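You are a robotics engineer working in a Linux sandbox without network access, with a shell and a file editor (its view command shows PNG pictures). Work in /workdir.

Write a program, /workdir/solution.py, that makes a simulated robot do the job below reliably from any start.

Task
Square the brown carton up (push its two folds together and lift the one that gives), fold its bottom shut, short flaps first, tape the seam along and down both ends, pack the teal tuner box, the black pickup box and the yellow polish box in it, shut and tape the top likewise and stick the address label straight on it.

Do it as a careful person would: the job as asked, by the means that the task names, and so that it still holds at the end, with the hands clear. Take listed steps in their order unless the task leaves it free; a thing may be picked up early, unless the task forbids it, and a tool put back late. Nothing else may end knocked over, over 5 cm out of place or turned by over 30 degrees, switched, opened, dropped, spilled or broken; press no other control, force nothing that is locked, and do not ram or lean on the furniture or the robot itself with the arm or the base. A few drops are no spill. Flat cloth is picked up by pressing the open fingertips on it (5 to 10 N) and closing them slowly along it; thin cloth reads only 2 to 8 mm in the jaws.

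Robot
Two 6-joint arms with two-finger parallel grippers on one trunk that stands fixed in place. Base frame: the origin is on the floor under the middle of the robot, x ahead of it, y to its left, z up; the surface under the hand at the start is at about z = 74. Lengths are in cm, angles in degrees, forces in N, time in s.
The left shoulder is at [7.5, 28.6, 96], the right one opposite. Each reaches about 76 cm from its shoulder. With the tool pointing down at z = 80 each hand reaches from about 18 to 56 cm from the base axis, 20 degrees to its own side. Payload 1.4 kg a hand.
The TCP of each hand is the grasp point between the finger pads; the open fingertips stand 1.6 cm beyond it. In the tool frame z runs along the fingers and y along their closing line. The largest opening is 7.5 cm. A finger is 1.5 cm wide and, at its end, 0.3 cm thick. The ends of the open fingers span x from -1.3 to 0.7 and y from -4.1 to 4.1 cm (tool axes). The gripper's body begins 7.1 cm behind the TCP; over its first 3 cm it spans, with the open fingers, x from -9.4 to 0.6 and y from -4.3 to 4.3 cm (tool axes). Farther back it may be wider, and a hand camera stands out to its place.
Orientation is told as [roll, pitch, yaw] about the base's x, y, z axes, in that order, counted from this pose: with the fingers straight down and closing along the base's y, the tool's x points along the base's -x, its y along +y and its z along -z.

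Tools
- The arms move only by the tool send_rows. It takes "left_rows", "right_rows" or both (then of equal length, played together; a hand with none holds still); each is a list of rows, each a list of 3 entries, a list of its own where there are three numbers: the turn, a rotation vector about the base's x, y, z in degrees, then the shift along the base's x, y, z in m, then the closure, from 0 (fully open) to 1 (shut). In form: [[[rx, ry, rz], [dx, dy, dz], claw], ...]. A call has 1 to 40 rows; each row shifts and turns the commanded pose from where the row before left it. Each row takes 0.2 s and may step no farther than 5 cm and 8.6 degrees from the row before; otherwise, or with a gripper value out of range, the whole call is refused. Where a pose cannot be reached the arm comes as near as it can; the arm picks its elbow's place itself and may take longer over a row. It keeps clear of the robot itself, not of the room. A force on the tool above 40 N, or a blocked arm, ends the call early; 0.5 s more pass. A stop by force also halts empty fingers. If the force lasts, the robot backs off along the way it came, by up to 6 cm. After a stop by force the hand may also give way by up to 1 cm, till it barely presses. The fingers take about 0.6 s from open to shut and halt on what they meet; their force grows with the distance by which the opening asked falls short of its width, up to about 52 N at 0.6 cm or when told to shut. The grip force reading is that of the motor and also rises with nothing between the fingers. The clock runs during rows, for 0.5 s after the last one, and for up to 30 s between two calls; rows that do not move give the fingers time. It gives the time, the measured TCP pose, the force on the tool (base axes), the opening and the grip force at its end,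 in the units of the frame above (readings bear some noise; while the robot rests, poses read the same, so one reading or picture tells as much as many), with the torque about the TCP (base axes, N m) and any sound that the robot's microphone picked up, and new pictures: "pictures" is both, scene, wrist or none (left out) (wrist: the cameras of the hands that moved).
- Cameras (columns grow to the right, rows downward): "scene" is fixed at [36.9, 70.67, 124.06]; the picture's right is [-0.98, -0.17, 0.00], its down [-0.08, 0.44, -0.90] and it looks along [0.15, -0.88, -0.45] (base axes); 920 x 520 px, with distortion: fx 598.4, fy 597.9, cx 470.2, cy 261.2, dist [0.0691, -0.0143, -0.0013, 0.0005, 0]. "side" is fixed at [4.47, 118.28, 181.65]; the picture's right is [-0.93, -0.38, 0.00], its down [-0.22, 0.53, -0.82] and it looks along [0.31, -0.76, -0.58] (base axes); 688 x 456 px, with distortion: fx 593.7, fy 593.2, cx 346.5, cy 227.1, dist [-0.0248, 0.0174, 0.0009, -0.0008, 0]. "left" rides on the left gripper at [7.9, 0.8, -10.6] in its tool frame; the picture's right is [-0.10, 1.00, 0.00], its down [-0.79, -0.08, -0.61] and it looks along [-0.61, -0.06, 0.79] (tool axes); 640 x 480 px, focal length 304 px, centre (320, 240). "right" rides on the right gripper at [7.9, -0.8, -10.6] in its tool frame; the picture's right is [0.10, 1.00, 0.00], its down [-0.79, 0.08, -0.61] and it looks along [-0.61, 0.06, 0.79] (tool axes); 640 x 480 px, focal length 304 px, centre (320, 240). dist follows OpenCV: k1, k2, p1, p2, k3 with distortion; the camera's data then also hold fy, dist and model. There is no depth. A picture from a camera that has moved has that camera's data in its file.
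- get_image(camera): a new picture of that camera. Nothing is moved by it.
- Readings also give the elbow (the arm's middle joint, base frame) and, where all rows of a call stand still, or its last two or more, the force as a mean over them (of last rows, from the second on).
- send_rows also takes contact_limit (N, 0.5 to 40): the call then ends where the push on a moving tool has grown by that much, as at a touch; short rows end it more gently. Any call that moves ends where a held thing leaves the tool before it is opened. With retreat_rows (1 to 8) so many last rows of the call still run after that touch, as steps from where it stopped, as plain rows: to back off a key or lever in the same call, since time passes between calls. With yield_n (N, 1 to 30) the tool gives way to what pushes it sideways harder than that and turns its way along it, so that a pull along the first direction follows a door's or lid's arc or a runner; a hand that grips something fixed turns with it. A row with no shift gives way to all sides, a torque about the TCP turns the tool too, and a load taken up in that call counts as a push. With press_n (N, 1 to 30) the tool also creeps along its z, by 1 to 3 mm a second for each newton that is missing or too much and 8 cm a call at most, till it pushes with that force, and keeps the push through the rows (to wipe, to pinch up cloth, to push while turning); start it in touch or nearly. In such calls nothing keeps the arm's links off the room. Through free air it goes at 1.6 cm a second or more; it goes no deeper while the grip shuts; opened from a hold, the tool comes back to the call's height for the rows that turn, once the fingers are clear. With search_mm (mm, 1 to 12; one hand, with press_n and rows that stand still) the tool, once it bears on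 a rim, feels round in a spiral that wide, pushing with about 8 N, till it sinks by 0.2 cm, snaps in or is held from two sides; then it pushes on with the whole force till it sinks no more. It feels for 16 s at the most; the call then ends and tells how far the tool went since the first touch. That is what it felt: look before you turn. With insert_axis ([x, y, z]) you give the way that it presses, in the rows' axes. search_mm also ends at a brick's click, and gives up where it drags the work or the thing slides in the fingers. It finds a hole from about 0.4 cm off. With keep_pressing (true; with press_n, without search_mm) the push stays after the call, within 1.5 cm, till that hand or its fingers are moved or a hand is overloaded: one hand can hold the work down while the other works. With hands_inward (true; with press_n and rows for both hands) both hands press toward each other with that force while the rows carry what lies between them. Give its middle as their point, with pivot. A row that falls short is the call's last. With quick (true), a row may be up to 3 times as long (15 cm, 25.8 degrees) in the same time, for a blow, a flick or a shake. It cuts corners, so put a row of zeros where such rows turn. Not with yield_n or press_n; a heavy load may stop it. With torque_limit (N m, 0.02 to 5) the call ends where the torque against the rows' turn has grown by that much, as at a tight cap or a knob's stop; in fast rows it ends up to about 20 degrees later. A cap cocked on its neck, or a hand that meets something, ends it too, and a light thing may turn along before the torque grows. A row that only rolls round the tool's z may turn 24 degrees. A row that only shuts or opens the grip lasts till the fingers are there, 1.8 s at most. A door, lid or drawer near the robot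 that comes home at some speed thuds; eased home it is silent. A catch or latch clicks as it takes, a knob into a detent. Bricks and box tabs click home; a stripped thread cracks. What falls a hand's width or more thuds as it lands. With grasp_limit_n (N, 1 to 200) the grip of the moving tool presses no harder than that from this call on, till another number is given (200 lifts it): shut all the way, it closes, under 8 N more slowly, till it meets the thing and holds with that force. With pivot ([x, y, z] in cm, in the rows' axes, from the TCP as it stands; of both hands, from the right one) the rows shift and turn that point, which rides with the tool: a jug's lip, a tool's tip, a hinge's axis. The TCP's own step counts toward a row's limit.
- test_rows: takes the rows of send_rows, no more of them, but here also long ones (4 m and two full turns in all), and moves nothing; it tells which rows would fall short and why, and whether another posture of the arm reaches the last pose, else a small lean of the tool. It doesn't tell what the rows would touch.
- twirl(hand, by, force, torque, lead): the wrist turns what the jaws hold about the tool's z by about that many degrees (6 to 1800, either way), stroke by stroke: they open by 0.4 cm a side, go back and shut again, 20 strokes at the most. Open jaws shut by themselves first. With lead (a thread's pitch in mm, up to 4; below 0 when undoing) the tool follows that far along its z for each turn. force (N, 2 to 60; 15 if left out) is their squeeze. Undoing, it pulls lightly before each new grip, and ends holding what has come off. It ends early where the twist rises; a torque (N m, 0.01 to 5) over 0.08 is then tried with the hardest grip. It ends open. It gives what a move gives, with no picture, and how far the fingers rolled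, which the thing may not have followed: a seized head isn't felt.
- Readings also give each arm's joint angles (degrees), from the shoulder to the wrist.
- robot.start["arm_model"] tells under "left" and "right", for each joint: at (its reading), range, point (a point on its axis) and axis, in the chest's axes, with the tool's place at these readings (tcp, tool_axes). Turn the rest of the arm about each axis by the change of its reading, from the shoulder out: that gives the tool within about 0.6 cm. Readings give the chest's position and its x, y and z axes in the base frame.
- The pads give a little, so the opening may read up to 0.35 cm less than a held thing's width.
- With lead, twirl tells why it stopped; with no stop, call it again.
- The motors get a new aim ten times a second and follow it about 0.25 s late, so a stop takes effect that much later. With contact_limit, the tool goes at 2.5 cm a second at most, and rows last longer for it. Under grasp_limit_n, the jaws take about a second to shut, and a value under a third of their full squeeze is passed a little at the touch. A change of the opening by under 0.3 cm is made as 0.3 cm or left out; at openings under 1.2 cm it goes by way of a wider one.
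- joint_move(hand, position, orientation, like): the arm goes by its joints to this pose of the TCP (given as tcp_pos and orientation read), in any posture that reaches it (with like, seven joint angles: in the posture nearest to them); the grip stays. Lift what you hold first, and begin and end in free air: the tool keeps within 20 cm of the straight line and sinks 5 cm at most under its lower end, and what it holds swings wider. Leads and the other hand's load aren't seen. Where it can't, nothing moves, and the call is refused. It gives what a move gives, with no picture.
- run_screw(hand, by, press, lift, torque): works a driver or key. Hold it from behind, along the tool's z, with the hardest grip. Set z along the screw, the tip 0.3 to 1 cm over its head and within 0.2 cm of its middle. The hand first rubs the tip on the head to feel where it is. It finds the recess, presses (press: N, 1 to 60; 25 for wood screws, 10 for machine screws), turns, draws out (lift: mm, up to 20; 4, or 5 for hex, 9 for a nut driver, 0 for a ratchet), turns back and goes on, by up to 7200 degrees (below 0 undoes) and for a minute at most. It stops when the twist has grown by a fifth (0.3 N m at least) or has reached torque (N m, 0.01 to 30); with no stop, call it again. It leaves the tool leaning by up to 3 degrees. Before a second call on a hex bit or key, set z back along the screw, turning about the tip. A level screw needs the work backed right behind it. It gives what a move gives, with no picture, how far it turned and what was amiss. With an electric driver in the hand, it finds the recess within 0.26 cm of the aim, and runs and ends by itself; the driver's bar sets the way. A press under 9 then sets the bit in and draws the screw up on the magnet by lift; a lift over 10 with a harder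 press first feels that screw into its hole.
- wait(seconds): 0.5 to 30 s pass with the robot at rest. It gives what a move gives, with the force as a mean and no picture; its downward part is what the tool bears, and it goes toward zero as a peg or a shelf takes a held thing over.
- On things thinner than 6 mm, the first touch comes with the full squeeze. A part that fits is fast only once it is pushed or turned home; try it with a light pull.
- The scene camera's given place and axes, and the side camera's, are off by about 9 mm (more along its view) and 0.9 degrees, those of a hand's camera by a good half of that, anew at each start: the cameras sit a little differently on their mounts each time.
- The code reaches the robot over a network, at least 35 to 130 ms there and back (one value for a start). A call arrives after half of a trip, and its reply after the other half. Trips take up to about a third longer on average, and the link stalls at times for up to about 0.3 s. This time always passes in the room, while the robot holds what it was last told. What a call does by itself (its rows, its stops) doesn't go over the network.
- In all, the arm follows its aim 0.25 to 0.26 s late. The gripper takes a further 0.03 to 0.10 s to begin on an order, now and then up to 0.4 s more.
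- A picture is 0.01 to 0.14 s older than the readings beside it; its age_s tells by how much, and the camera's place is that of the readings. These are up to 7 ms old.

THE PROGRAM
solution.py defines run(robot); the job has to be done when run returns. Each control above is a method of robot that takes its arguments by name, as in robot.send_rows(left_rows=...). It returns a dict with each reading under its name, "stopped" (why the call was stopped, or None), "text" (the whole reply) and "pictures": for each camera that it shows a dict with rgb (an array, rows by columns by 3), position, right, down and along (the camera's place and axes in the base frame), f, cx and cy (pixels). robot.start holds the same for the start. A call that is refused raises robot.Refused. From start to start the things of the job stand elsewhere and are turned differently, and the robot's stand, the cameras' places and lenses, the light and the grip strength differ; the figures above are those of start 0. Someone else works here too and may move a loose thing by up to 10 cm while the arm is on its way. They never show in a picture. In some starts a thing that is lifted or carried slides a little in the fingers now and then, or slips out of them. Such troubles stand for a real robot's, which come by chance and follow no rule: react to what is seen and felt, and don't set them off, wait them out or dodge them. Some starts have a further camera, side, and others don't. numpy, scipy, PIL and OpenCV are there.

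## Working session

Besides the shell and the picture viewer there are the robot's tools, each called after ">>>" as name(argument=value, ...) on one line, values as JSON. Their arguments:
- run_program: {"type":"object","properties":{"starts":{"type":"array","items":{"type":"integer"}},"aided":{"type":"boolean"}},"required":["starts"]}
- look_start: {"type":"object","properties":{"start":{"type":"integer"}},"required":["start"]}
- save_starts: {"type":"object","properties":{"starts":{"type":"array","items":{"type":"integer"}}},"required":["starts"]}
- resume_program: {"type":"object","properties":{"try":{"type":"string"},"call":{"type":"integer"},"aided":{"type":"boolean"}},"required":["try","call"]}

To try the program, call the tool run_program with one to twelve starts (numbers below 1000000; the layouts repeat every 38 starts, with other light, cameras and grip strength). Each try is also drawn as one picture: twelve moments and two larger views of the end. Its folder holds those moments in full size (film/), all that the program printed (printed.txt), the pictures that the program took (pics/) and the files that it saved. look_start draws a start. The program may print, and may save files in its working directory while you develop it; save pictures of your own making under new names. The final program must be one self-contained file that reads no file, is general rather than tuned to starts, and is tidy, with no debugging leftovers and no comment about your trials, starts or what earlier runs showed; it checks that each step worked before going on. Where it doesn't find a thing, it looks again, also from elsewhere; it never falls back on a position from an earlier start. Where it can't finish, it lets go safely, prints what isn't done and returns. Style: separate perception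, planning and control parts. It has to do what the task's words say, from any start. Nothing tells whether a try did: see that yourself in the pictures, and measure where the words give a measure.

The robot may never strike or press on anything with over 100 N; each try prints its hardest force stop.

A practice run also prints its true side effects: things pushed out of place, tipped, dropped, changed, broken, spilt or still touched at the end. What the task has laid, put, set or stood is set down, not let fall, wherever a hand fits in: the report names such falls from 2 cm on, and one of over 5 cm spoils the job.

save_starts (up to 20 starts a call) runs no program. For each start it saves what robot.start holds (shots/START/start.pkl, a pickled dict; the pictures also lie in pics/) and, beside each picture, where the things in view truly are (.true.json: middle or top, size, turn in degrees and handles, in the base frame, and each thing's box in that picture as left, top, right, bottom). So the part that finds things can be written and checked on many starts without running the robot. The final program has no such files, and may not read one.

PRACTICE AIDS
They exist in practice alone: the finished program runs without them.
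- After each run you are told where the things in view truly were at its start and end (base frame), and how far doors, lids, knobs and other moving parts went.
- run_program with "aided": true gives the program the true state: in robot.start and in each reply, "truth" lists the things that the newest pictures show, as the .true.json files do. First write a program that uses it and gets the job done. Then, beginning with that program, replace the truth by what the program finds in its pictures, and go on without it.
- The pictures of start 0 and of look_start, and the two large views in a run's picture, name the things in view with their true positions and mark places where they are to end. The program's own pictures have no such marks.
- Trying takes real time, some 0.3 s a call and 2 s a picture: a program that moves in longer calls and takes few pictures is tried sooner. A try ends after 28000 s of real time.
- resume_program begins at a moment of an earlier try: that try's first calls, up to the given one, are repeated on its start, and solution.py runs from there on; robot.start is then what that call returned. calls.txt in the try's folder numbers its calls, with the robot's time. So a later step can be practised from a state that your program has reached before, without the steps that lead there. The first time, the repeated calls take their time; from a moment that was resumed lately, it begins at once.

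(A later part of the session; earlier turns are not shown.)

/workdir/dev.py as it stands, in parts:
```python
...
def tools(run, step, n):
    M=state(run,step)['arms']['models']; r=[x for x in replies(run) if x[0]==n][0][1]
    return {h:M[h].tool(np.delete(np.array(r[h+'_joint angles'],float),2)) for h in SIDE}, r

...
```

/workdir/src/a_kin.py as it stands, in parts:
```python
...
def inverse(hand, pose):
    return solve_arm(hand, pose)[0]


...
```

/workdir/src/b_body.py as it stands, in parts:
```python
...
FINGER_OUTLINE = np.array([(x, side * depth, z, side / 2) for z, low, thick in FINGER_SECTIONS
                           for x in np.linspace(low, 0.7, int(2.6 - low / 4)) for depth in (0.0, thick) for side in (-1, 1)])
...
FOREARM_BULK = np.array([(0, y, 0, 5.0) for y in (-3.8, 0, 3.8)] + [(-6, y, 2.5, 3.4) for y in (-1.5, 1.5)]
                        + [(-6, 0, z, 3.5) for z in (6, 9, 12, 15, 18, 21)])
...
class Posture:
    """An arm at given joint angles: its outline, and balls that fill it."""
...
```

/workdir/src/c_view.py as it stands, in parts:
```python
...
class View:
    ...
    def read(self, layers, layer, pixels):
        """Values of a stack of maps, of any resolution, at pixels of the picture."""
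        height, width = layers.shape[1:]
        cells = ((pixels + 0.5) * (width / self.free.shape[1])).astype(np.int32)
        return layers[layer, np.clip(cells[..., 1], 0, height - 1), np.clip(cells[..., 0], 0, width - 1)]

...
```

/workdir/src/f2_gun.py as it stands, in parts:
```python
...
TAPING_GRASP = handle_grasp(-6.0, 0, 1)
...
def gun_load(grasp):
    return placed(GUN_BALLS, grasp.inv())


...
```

View /workdir/runs/078_start14/film.png

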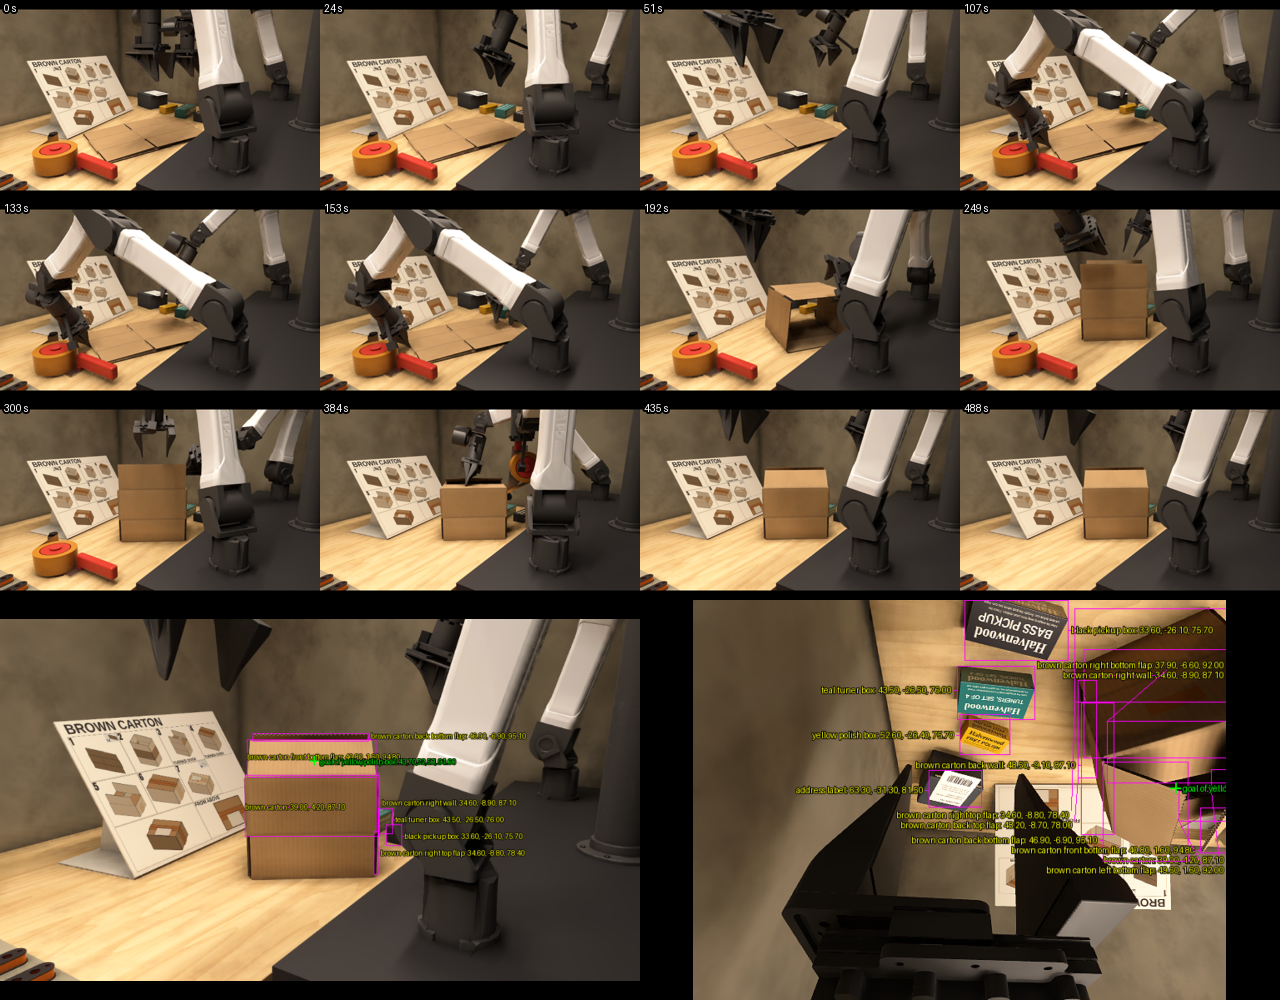

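```bash
cd /workdir; sed -n '1,/class Posture/p' src/b_body.py | sed -n '/FINGER/,$p'; for s in 14 6; do awk '/== fold/{f=1} f' runs/078_start$s/log.txt | awk '/after near_flap/{f=1} f' | head -22 | cut -c1-150; done
```

```text
FINGER_PROFILE = vec((-6.6, -5.0, -3.5, -2.1, -0.8, 0.4, 1.6), (-9.5, -7.6, -5.6, -4.3, -3.0, -2.1, -1.3),
                     (2.4, 2.2, 1.6, 1.1, 0.63, 0.45, 0.25))
FINGER_SECTIONS = [(z, *(np.interp(z, FINGER_PROFILE[0], row) for row in FINGER_PROFILE[1:])) for z in np.linspace(1.6, -6.6, 12)]
FINGER_OUTLINE = np.array([(x, side * depth, z, side / 2) for z, low, thick in FINGER_SECTIONS
                           for x in np.linspace(low, 0.7, int(2.6 - low / 4)) for depth in (0.0, thick) for side in (-1, 1)])
HOUSING = np.array(
    [(x, y, z) for x in np.linspace(-9.4, 0.6, 9) for y in np.linspace(-4.3, 4.3, 8) for z in (-7.1, -8.6, -10.1)
     if abs(y) > 4 or abs(x + 4.4) > 4]
    + [(-4.4 + 3 * math.cos(a), 3 * math.sin(a), z) for a in np.arange(8) * math.pi / 4 for z in (-12.5, -15, -17.5, -20)]
    + [(x, y, z) for x, z in ((9.6, -11.0), (8.3, -9.5), (8.3, -12.6), (6.8, -11.0)) for y in (-1.8, -0.6, 0.6, 1.8)]
    + [(x, 0.0, -11.0) for x in (1.8, 3.0, 4.2, 5.4)])
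HAND_BULK = np.array([(-6.5, 0, -8.6, 4.6), (-2.0, 0, -8.6, 4.6), (-4.4, 0, -14, 3.5), (8.3, 0, -11, 2.3), (4, 0, -11, 2)])
FOREARM_BULK = np.array([(0, y, 0, 5.0) for y in (-3.8, 0, 3.8)] + [(-6, y, 2.5, 3.4) for y in (-1.5, 1.5)]
                        + [(-6, 0, z, 3.5) for z in (6, 9, 12, 15, 18, 21)])
WRIST_BULK = np.array([(0, 0, 0, 4.2), (-3, 0, 4, 3.6), (0, 0, WRIST_LINK, 3.3), (-4, 0, WRIST_LINK, 3.5), (-7, 0, WRIST_LINK, 3.6)])
FULL_GAP = 7.5
FINGERTIP = vec(-0.3, 0.0, 1.6)
FINGER_TAPER = np.maximum(1.0, 6.0 / (1.601 - FINGER_OUTLINE[:, 2]))


class Block:
    """An oriented box: the pose of its middle and its size."""

    def __init__(self, pose, size):
        self.pose = pose
        self.size = np.array(size, float)

    def on(self, pose):
        return type(self)(pose @ self.pose, self.size)

    def corners(self):
        return self.pose(np.array(list(itertools.product((-0.5, 0.5), repeat=3))) * self.size)

    def distances(self, points):
        """Signed distances of points."""
        d = np.abs((points - self.pose.p) @ self.pose.R) - self.size / 2
        return np.sqrt((np.maximum(d, 0) ** 2).sum(axis=-1)) + np.minimum(d.max(axis=-1), 0)

    def crossed(self, points, eye):
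        """Whether the block lies between points and an eye."""
        start, half = (points - self.pose.p) @ self.pose.R, np.maximum(self.size / 2 - 0.03, 0.005)
        way = (eye - self.pose.p) @ self.pose.R - start + 1e-9
        near, far = (-np.sign(way) * half - start) / way, (np.sign(way) * half - start) / way
        return np.maximum(near.max(axis=1), 0) < np.minimum(far.min(axis=1), 1)


class Drum(Block):
    """The cylinder that stands in a block."""

    def distances(self, points):
        local = (points - self.pose.p) @ self.pose.R
        out, up = np.hypot(local[..., 0], local[..., 1]) - self.size[0] / 2, np.abs(local[..., 2]) - self.size[2] / 2
        return np.hypot(np.maximum(out, 0), np.maximum(up, 0)) + np.minimum(np.maximum(out, up), 0)


CARRIAGE = Block(Pose((-4.3, 0, -8.15)), (10.2, 10.6, 3.7))


def placed(balls, pose):
    return np.column_stack([pose(balls[:, :3]), balls[:, 3]])


class Posture:
   after near_flap [0.2 0.1 0.2] [ 0.1 -0.2 -0.1]
   TRUE [42.3 -0.1 87.1] 35.0 up 180 wall 89.8 B [86, 86, 40, 34] T [0, 0, 1, 0]
#159 t324 l [ 36.7  12.7 104.7] F2 g4.48 w 89.8 
#161 t328 r [ 34.2  -7.4 106.1] F4 g2.96 w 89.8 
   SEEN [42.3 -0.3 87.2] 34.9 shear 0 [87 87 42 33] agree 0.25 views 2 cpu 1.61
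   TRUE [42.3 -0.1 87.1] 35.0 up 180 wall 89.8 B [86, 86, 40, 34] T [0, 0, 1, 0]
== tape from call 162 cpu 57
#163 t332 l [ 30.8  32.3 102.4] F3 g4.48 w 89.8 
#164 t338 r [ 41.8   5.6 102.4] F4 g0.0 w 89.8 
#165 t339 r [ 42.2   5.7 102.3] F7 g0.0 w 89.8 
#166 t340 r [ 42.4   5.6 102.2] F5 g0.0 w 89.8 
#167 t340 r [ 42.3   5.6 102.1] F6 g0.0 w 89.8 
#168 t344 r [43.3  3.3 92.2] F13 g0.0 w 89.8 
#169 t346 l [ 36.6  12.  104.7] F3 g4.48 w 89.8 
   SEEN [43.6 -2.2 87.2] 34.7 shear 0 [90 90 93 90] agree 0.22 views 1 cpu 0.42
   TRUE [43.5 -1.8 86.9] 35.0 up 179 wall 89.8 B [90, 90, 90, 75] T [0, 0, -3, 16]
   after hold_down [ 0.2 -0.1 -0. ] [-0.1 -0.2 -0.5]
   TRUE [43.5 -1.8 86.9] 35.0 up 179 wall 89.8 B [90, 90, 90, 75] T [0, 0, -3, 16]
   swing [36. 28.] 53 cpu 0.07
#172 t350 l [38.4 31.8 80.9] F4 g6.0 w 89.8 
   agree [38. 72.]
   note tape gun [47.2 33.3] -2 err [-0.1 -0.1] -0.7
   after near_flap [0.  0.1 0.1] [ 0.1 -0.1  0. ]
   TRUE [42.3 -0.9 87.1] 36.0 up 180 wall 89.8 B [86, 86, 39, 33] T [1, 0, 1, 1]
#127 t264 l [ 36.9  12.7 104.6] F2 g4.48 w 89.8 
#129 t268 r [ 32.7  -7.8 105.7] F4 g2.98 w 89.8 
   SEEN [42.2 -0.9 87.2] 35.9 shear 0 [87 87 39 33] agree 0.24 views 2 cpu 1.99
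   TRUE [42.3 -0.9 87.1] 36.0 up 180 wall 89.8 B [86, 86, 39, 33] T [1, 0, 1, 1]
== tape from call 130 cpu 41
#131 t273 l [ 30.7  32.  102.7] F3 g4.48 w 89.8 
#132 t280 r [ 40.5   3.7 102.1] F4 g0.0 w 89.8 
#133 t283 r [41.6  1.5 92.2] F14 g0.0 w 90.0 
#134 t286 l [ 36.4  11.9 104.6] F1 g4.48 w 90.0 
   SEEN [43.3 -2.7 87.2] 35.7 shear 0 [90 90 90 87] agree 0.25 views 1 cpu 0.33
   TRUE [43.4 -2.4 87. ] 36.0 up 179 wall 90.0 B [90, 90, 89, 75] T [1, 0, -3, 15]
   after hold_down [ 0.1 -0.   0.2] [-0.1 -0.2 -0.4]
   TRUE [43.4 -2.4 87. ] 36.0 up 179 wall 90.0 B [90, 90, 90, 75] T [1, 0, -3, 15]
   swing [36. 28.] 53 cpu 0.07
#137 t289 l [40.9 28.9 80.9] F3 g5.98 w 90.0 
   agree [37. 74.]
   note tape gun [49.7 30.9] 3 err [0.1 0.1] 0.5
   note tape gun [49.6 30.8] 3 err [-0. -0.] 0.5
#139 t291 l [41.  28.8 74.9] F2 g5.98 w 90.0 
#140 t292 l [40.8 28.8 74.7] F2 g5.98 w 90.0 
```

```bash
cd /workdir && cat > /tmp/t.py <<'EOF'
exec(open('/workdir/dev.py').read())
def parts(p):
    n=len(FINGER_OUTLINE); L=['fing']*n+[f'hand{i}' for i in range(5)]+[f'gun{i}' for i in range(len(p.front)-n-5)]+[f'fore{i}' for i in range(len(FOREARM_BULK))]+[f'wrist{i}' for i in range(5)]+['upper']*9
    return L
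for run,ns in (('078_start14',(186,187,188,189,190,191,193)),('078_start6',(153,157,158,160,162)),('078_start29',(143,147,149)),('078_start1',(164,168,170,172))):
    for n in ns:
        T,r=tools(run,'tape',n)
        a=Posture('left',inverse('left',T['left']),2.2,gun_load(TAPING_GRASP)); b=Posture('right',inverse('right',T['right']),0)
        D=cdist(a.bulk[:,:3],b.bulk[:,:3])-a.bulk[:,None,3]-b.bulk[None,:,3]; A,B=parts(a),parts(b)
        o=np.dstack(np.unravel_index(np.argsort(D.ravel()),D.shape))[0]; seen=[]
        for i,j in o[:200]:
            k=(A[i][:3],B[j][:3])
            if k not in [s[0] for s in seen]: seen.append((k,A[i],B[j],round(D[i,j],1)))
        print(run[-2:],n,'leant' if 'leant' in r['text'] else '', 'meet' if 'would meet' in r['text'] else '',[s[1:] for s in seen[:3]], b.q.round())
EOF
python3 /tmp/t.py; grep -h "would meet" runs/078_start*/log.txt | cut -c50-330 | head -3
```

```text
14 186 leant  [('gun16', 'fore6', np.float64(0.7)), ('fing', 'fore2', np.float64(2.8)), ('hand0', 'fore2', np.float64(3.2))] [29. 40. 68. 60. 66. 88.]
14 187   [('gun16', 'fore7', np.float64(0.4)), ('fing', 'fore2', np.float64(4.7)), ('hand0', 'fore2', np.float64(4.9))] [29. 40. 68. 60. 66. 88.]
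14 188   [('gun16', 'fore7', np.float64(0.3)), ('fing', 'fore2', np.float64(4.7)), ('hand0', 'fore2', np.float64(4.9))] [29. 40. 68. 60. 66. 88.]
14 189   [('gun16', 'fore7', np.float64(0.2)), ('fing', 'fore2', np.float64(4.5)), ('hand0', 'fore2', np.float64(4.7))] [29. 40. 68. 60. 66. 88.]
14 190 leant  [('gun16', 'fore7', np.float64(0.1)), ('fing', 'fore2', np.float64(4.4)), ('hand0', 'fore2', np.float64(4.6))] [29. 40. 68. 60. 66. 88.]
14 191 leant  [('gun16', 'fore7', np.float64(0.1)), ('fing', 'fore8', np.float64(4.7)), ('hand0', 'fore2', np.float64(5.1))] [29. 41. 68. 59. 66. 88.]
14 193 leant meet [('gun16', 'fore7', np.float64(-0.4)), ('fing', 'fore8', np.float64(4.3)), ('hand0', 'fore7', np.float64(4.9))] [29. 41. 68. 59. 66. 88.]
t6 153   [('gun16', 'fore7', np.float64(0.7)), ('fing', 'fore2', np.float64(3.6)), ('hand0', 'fore2', np.float64(3.8))] [ 28.  35.  77.  60.  65. 108.]
t6 157   [('gun16', 'fore7', np.float64(0.2)), ('fing', 'fore8', np.float64(4.8)), ('hand0', 'fore7', np.float64(5.3))] [ 28.  35.  77.  60.  65. 108.]
t6 158   [('gun16', 'fore8', np.float64(0.2)), ('fing', 'fore9', np.float64(4.3)), ('gun12', 'hand0', np.float64(4.8))] [ 28.  35.  77.  59.  65. 108.]
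t6 160 leant  [('gun16', 'fore8', np.float64(-0.2)), ('fing', 'fore9', np.float64(3.7)), ('hand0', 'fore7', np.float64(4.9))] [ 28.  35.  77.  59.  66. 108.]
t6 162 leant meet [('gun16', 'fore7', np.float64(-0.2)), ('fing', 'fore8', np.float64(2.0)), ('hand0', 'fore7', np.float64(4.8))] [ 28.  35.  77.  59.  66. 108.]
29 143   [('gun16', 'fore7', np.float64(0.4)), ('fing', 'fore2', np.float64(3.5)), ('hand0', 'fore2', np.float64(3.7))] [ 28.  34.  78.  61.  66. 109.]
29 147   [('gun16', 'fore8', np.float64(-0.3)), ('fing', 'fore9', np.float64(4.0)), ('gun12', 'hand0', np.float64(4.5))] [ 28.  34.  78.  60.  66. 109.]
29 149  meet [('gun16', 'fore8', np.float64(-0.3)), ('fing', 'fore9', np.float64(4.0)), ('gun12', 'hand0', np.float64(4.5))] [ 28.  34.  78.  60.  66. 109.]
t1 164   [('gun16', 'fore6', np.float64(1.2)), ('fing', 'fore2', np.float64(2.0)), ('hand0', 'fore2', np.float64(2.4))] [ 29.  36.  75.  61.  65. 108.]
t1 168   [('gun16', 'fore7', np.float64(-0.1)), ('fing', 'fore8', np.float64(4.5)), ('hand0', 'fore2', np.float64(4.8))] [ 29.  36.  75.  60.  65. 108.]
t1 170 leant  [('gun16', 'fore7', np.float64(-0.6)), ('fing', 'fore8', np.float64(4.2)), ('hand0', 'fore2', np.float64(4.5))] [ 29.  36.  75.  59.  66. 108.]
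t1 172 leant meet [('gun16', 'fore7', np.float64(-0.7)), ('fing', 'fore2', np.float64(4.0)), ('hand0', 'fore2', np.float64(4.0))] [ 29.  36.  75.  59.  66. 108.]
 left hand out of reach, approached as far as the arm can: row 4 (row 4: the arm would meet the other arm; short by 0.7 cm and 0.0 degrees) the right forearm leant on something, up to 8 N
 left hand out of reach, approached as far as the arm can: row 1 (row 1: the arm would meet the other arm; short by 1.4 cm and 3.0 degrees) the right forearm leant on something, up to 7 N
left hand out of reach, approached as far as the arm can: row 6 (row 6: the arm would meet the other arm; short by 0.4 cm and 0.0 degrees) the right forearm leant on something, up to 6 N
```

```bash
cd /workdir && wc -l src/*.py
```

```text
   159 src/a_kin.py
    94 src/b_body.py
   183 src/c_calib.py
   101 src/c_view.py
    92 src/d_things.py
   100 src/e_fit.py
   182 src/e_things.py
    93 src/f2_asquare.py
   127 src/f2_boxes.py
   164 src/f2_clamp.py
   117 src/f2_flaps.py
   117 src/f2_gun.py
   194 src/f_plan.py
   190 src/g_ctl.py
   156 src/g_eyes.py
   167 src/h1_carton.py
    96 src/h2_folding.py
    89 src/h3_taping.py
    90 src/h4_packing.py
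    86 src/h9_job.py
   110 src/x_dev.py
  2707 total
```

```bash
cd /workdir && cat src/h3_taping.py src/h9_job.py
```

```text
# ---------------------------------------------------------------- control: the tape gun

HANDLE_GAP = (1.4, 2.6)


class Taping(Skill):
    """Works the tape gun with the left hand."""

    def grasp(self, over, around):
        """Shuts the jaws on the handle, unless the gun no longer lies where it did. Returns whether they hold it."""
        arms = self.arms
        arms.travel("left", over)
        if not self.eyes.stays(GUN, "left"):
            return False
        arms.move({"left": around}, 1.5)
        arms.settle("left")
        arms.grip("left", 0.0, grasp_limit_n=FULL_GRIP)
        if not self.holds():
            self.let_go(around, over)
        return self.holds()

    def holds(self):
        return HANDLE_GAP[0] < self.arms.gap("left") < HANDLE_GAP[1]

    def let_go(self, around, over):
        self.arms.move({"left": around}, rest=2)
        self.arms.move({"left": over}, 1.5)

    def swing(self, goals):
        """Drags the lying gun to one of some poses. Returns whether it did."""
        aims, goal = plan_swing(self.room, self.eyes.places[GUN], goals, self.arms.posture("right"))
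        if not self.grasp(*aims[:2]):
            return False
        self.arms.move({"left": aims[3:-2]}, 1.5)
        self.let_go(*aims[-2:])
        self.eyes.note(GUN, goal)
        self.eyes.refresh(GUN, "left")
        return True

    def pick_up(self):
        """Turns the gun on the table till it can be taken as taping needs it, and lifts it."""
        arms, eyes = self.arms, self.eyes
        for _ in range(9):
            parks = plan_parks(self.room, eyes.table)
            try:
                if taking_ease(self.room, eyes.places[GUN]) < min(0.8, taking_ease(self.room, parks[0]) - 0.7):
                    self.swing(parks)
                elif self.grasp(*taking_aims(eyes.places[GUN])):
                    arms.load["left"], arms.weight["left"] = gun_load(TAPING_GRASP), (GUN_WEIGHT, TAPING_GRASP.inv()(GUN_MIDDLE))
                    arms.move({"left": arms.aim["left"].away(Z * 7)}, 1.2)
                    if self.holds():
                        return self.room.blocks.pop(GUN)
                    self.find_again()
            except Halted:
                self.find_again()
        raise Trouble("the hand does not get hold of the tape gun")

    def find_again(self):
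        self.arms.come_off("left")
        self.eyes.refresh(GUN, "left")

    def lay_down(self):
        arms, parks = self.arms, plan_parks(self.room, self.eyes.table)
        over, around = taking_aims(parks[0])
        arms.travel("left", over.changed(gap=0.0))
        arms.settle("left")
        arms.move({"left": around.changed(gap=0.0, push=-Z * 3)}, 0.8)
        arms.unload("left")
        self.let_go(around, over)
        self.eyes.note(GUN, parks[0])
        self.eyes.refresh(GUN, "left")

    def stroke(self, aims):
        self.arms.move({"left": aims}, 0.7)

    def tape(self, aside):
        """Tapes the seam while the right hand holds the flaps down; aside are its aims for making way."""
        arms, strokes = self.arms, taping_strokes(self.eyes.carton)
        arms.travel("left", strokes["near"][0])
        arms.move({"left": strokes["near"][1]}, 1.0)
        arms.settle("left")
        for name in ("start", "up", "over"):
            self.stroke(strokes[name])
        arms.move({"right": aside}, 1.0)
        for name in ("along", "down", "cut"):
            self.stroke(strokes[name])
        arms.move({"right": aside[-2]}, 1.5)


# ---------------------------------------------------------------- the job

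class Job:
    def __init__(self, robot):
        self.eyes = Eyes(Arms(robot, Room()))
        self.arms, self.room = self.eyes.arms, self.eyes.room
        self.squaring, self.carrying, self.folding = Squaring(self.eyes), Carrying(self.eyes), Folding(self.eyes)
        self.taping, self.packing, self.labelling = Taping(self.eyes), Packing(self.eyes), Labelling(self.eyes)
        self.bench = self.lying = self.gun_home = None

    def do(self, step, tries=3):
        """Does a step; after a mishap the hands let go, and it is begun again from what is seen then."""
        for attempt in range(tries):
            try:
                return step(again=attempt > 0)
            except Trouble:
                self.let_go()
                if attempt == tries - 1:
                    raise

    def let_go(self):
        """Sets down what the hands hold and takes them clear."""
        arms = self.arms
        with contextlib.suppress(Trouble):
            if arms.load["left"] is not None and self.taping.holds():
                arms.relax("left")
                self.taping.lay_down()
        for hand in SIDE:
            with contextlib.suppress(Trouble):
                arms.come_off(hand)
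        for hand in SIDE:
            with contextlib.suppress(Trouble):
                arms.travel(hand, REST[hand])

    def look_round(self, again):
        self.eyes.survey()
        self.bench, self.gun_home = plan_work_place(self.room, self.eyes.table), self.eyes.places[GUN]

    def square_up(self, again):
        self.lying = self.squaring.true_up(self.squaring.square())

    def stand_up(self, again):
        self.carrying.stand_up(self.bench)
        self.carrying.shift(self.bench)

    def fold(self, again):
        if again:
            self.eyes.standing(*FLAP_STATES)
        self.folding.fold()

    def tape(self, again):
        if again:
            self.eyes.standing(HALF_SHUT, SHUT)
            if GUN not in self.room.blocks:
                self.eyes.note(GUN, self.eyes.seek(GUN))
        aside = self.folding.hold_down()
        self.taping.pick_up()
        self.taping.tape(aside)
        self.taping.lay_down()
        if not self.eyes.tape().all():
            raise Trouble("the tape does not lie along the whole seam and down both ends")

    def turn_over(self, again):
        if again:
            self.eyes.standing(SHUT)
        self.carrying.turn_over()
        self.carrying.shift(self.bench)

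    def pack(self, again):
        self.arms.travel("left", REST["left"])
        for name in BOXES:
            self.packing.pack(name)
        self.eyes.standing(UPRIGHT)

    def label(self, again):
        self.arms.travel("left", REST["left"])
        style, spot = self.labelling.peel()
        self.labelling.lay(style, spot)
        self.labelling.press(spot)

    def tidy_up(self, again):
        self.taping.swing([self.gun_home])
        for hand in SIDE:
            self.arms.travel(hand, REST[hand])
```

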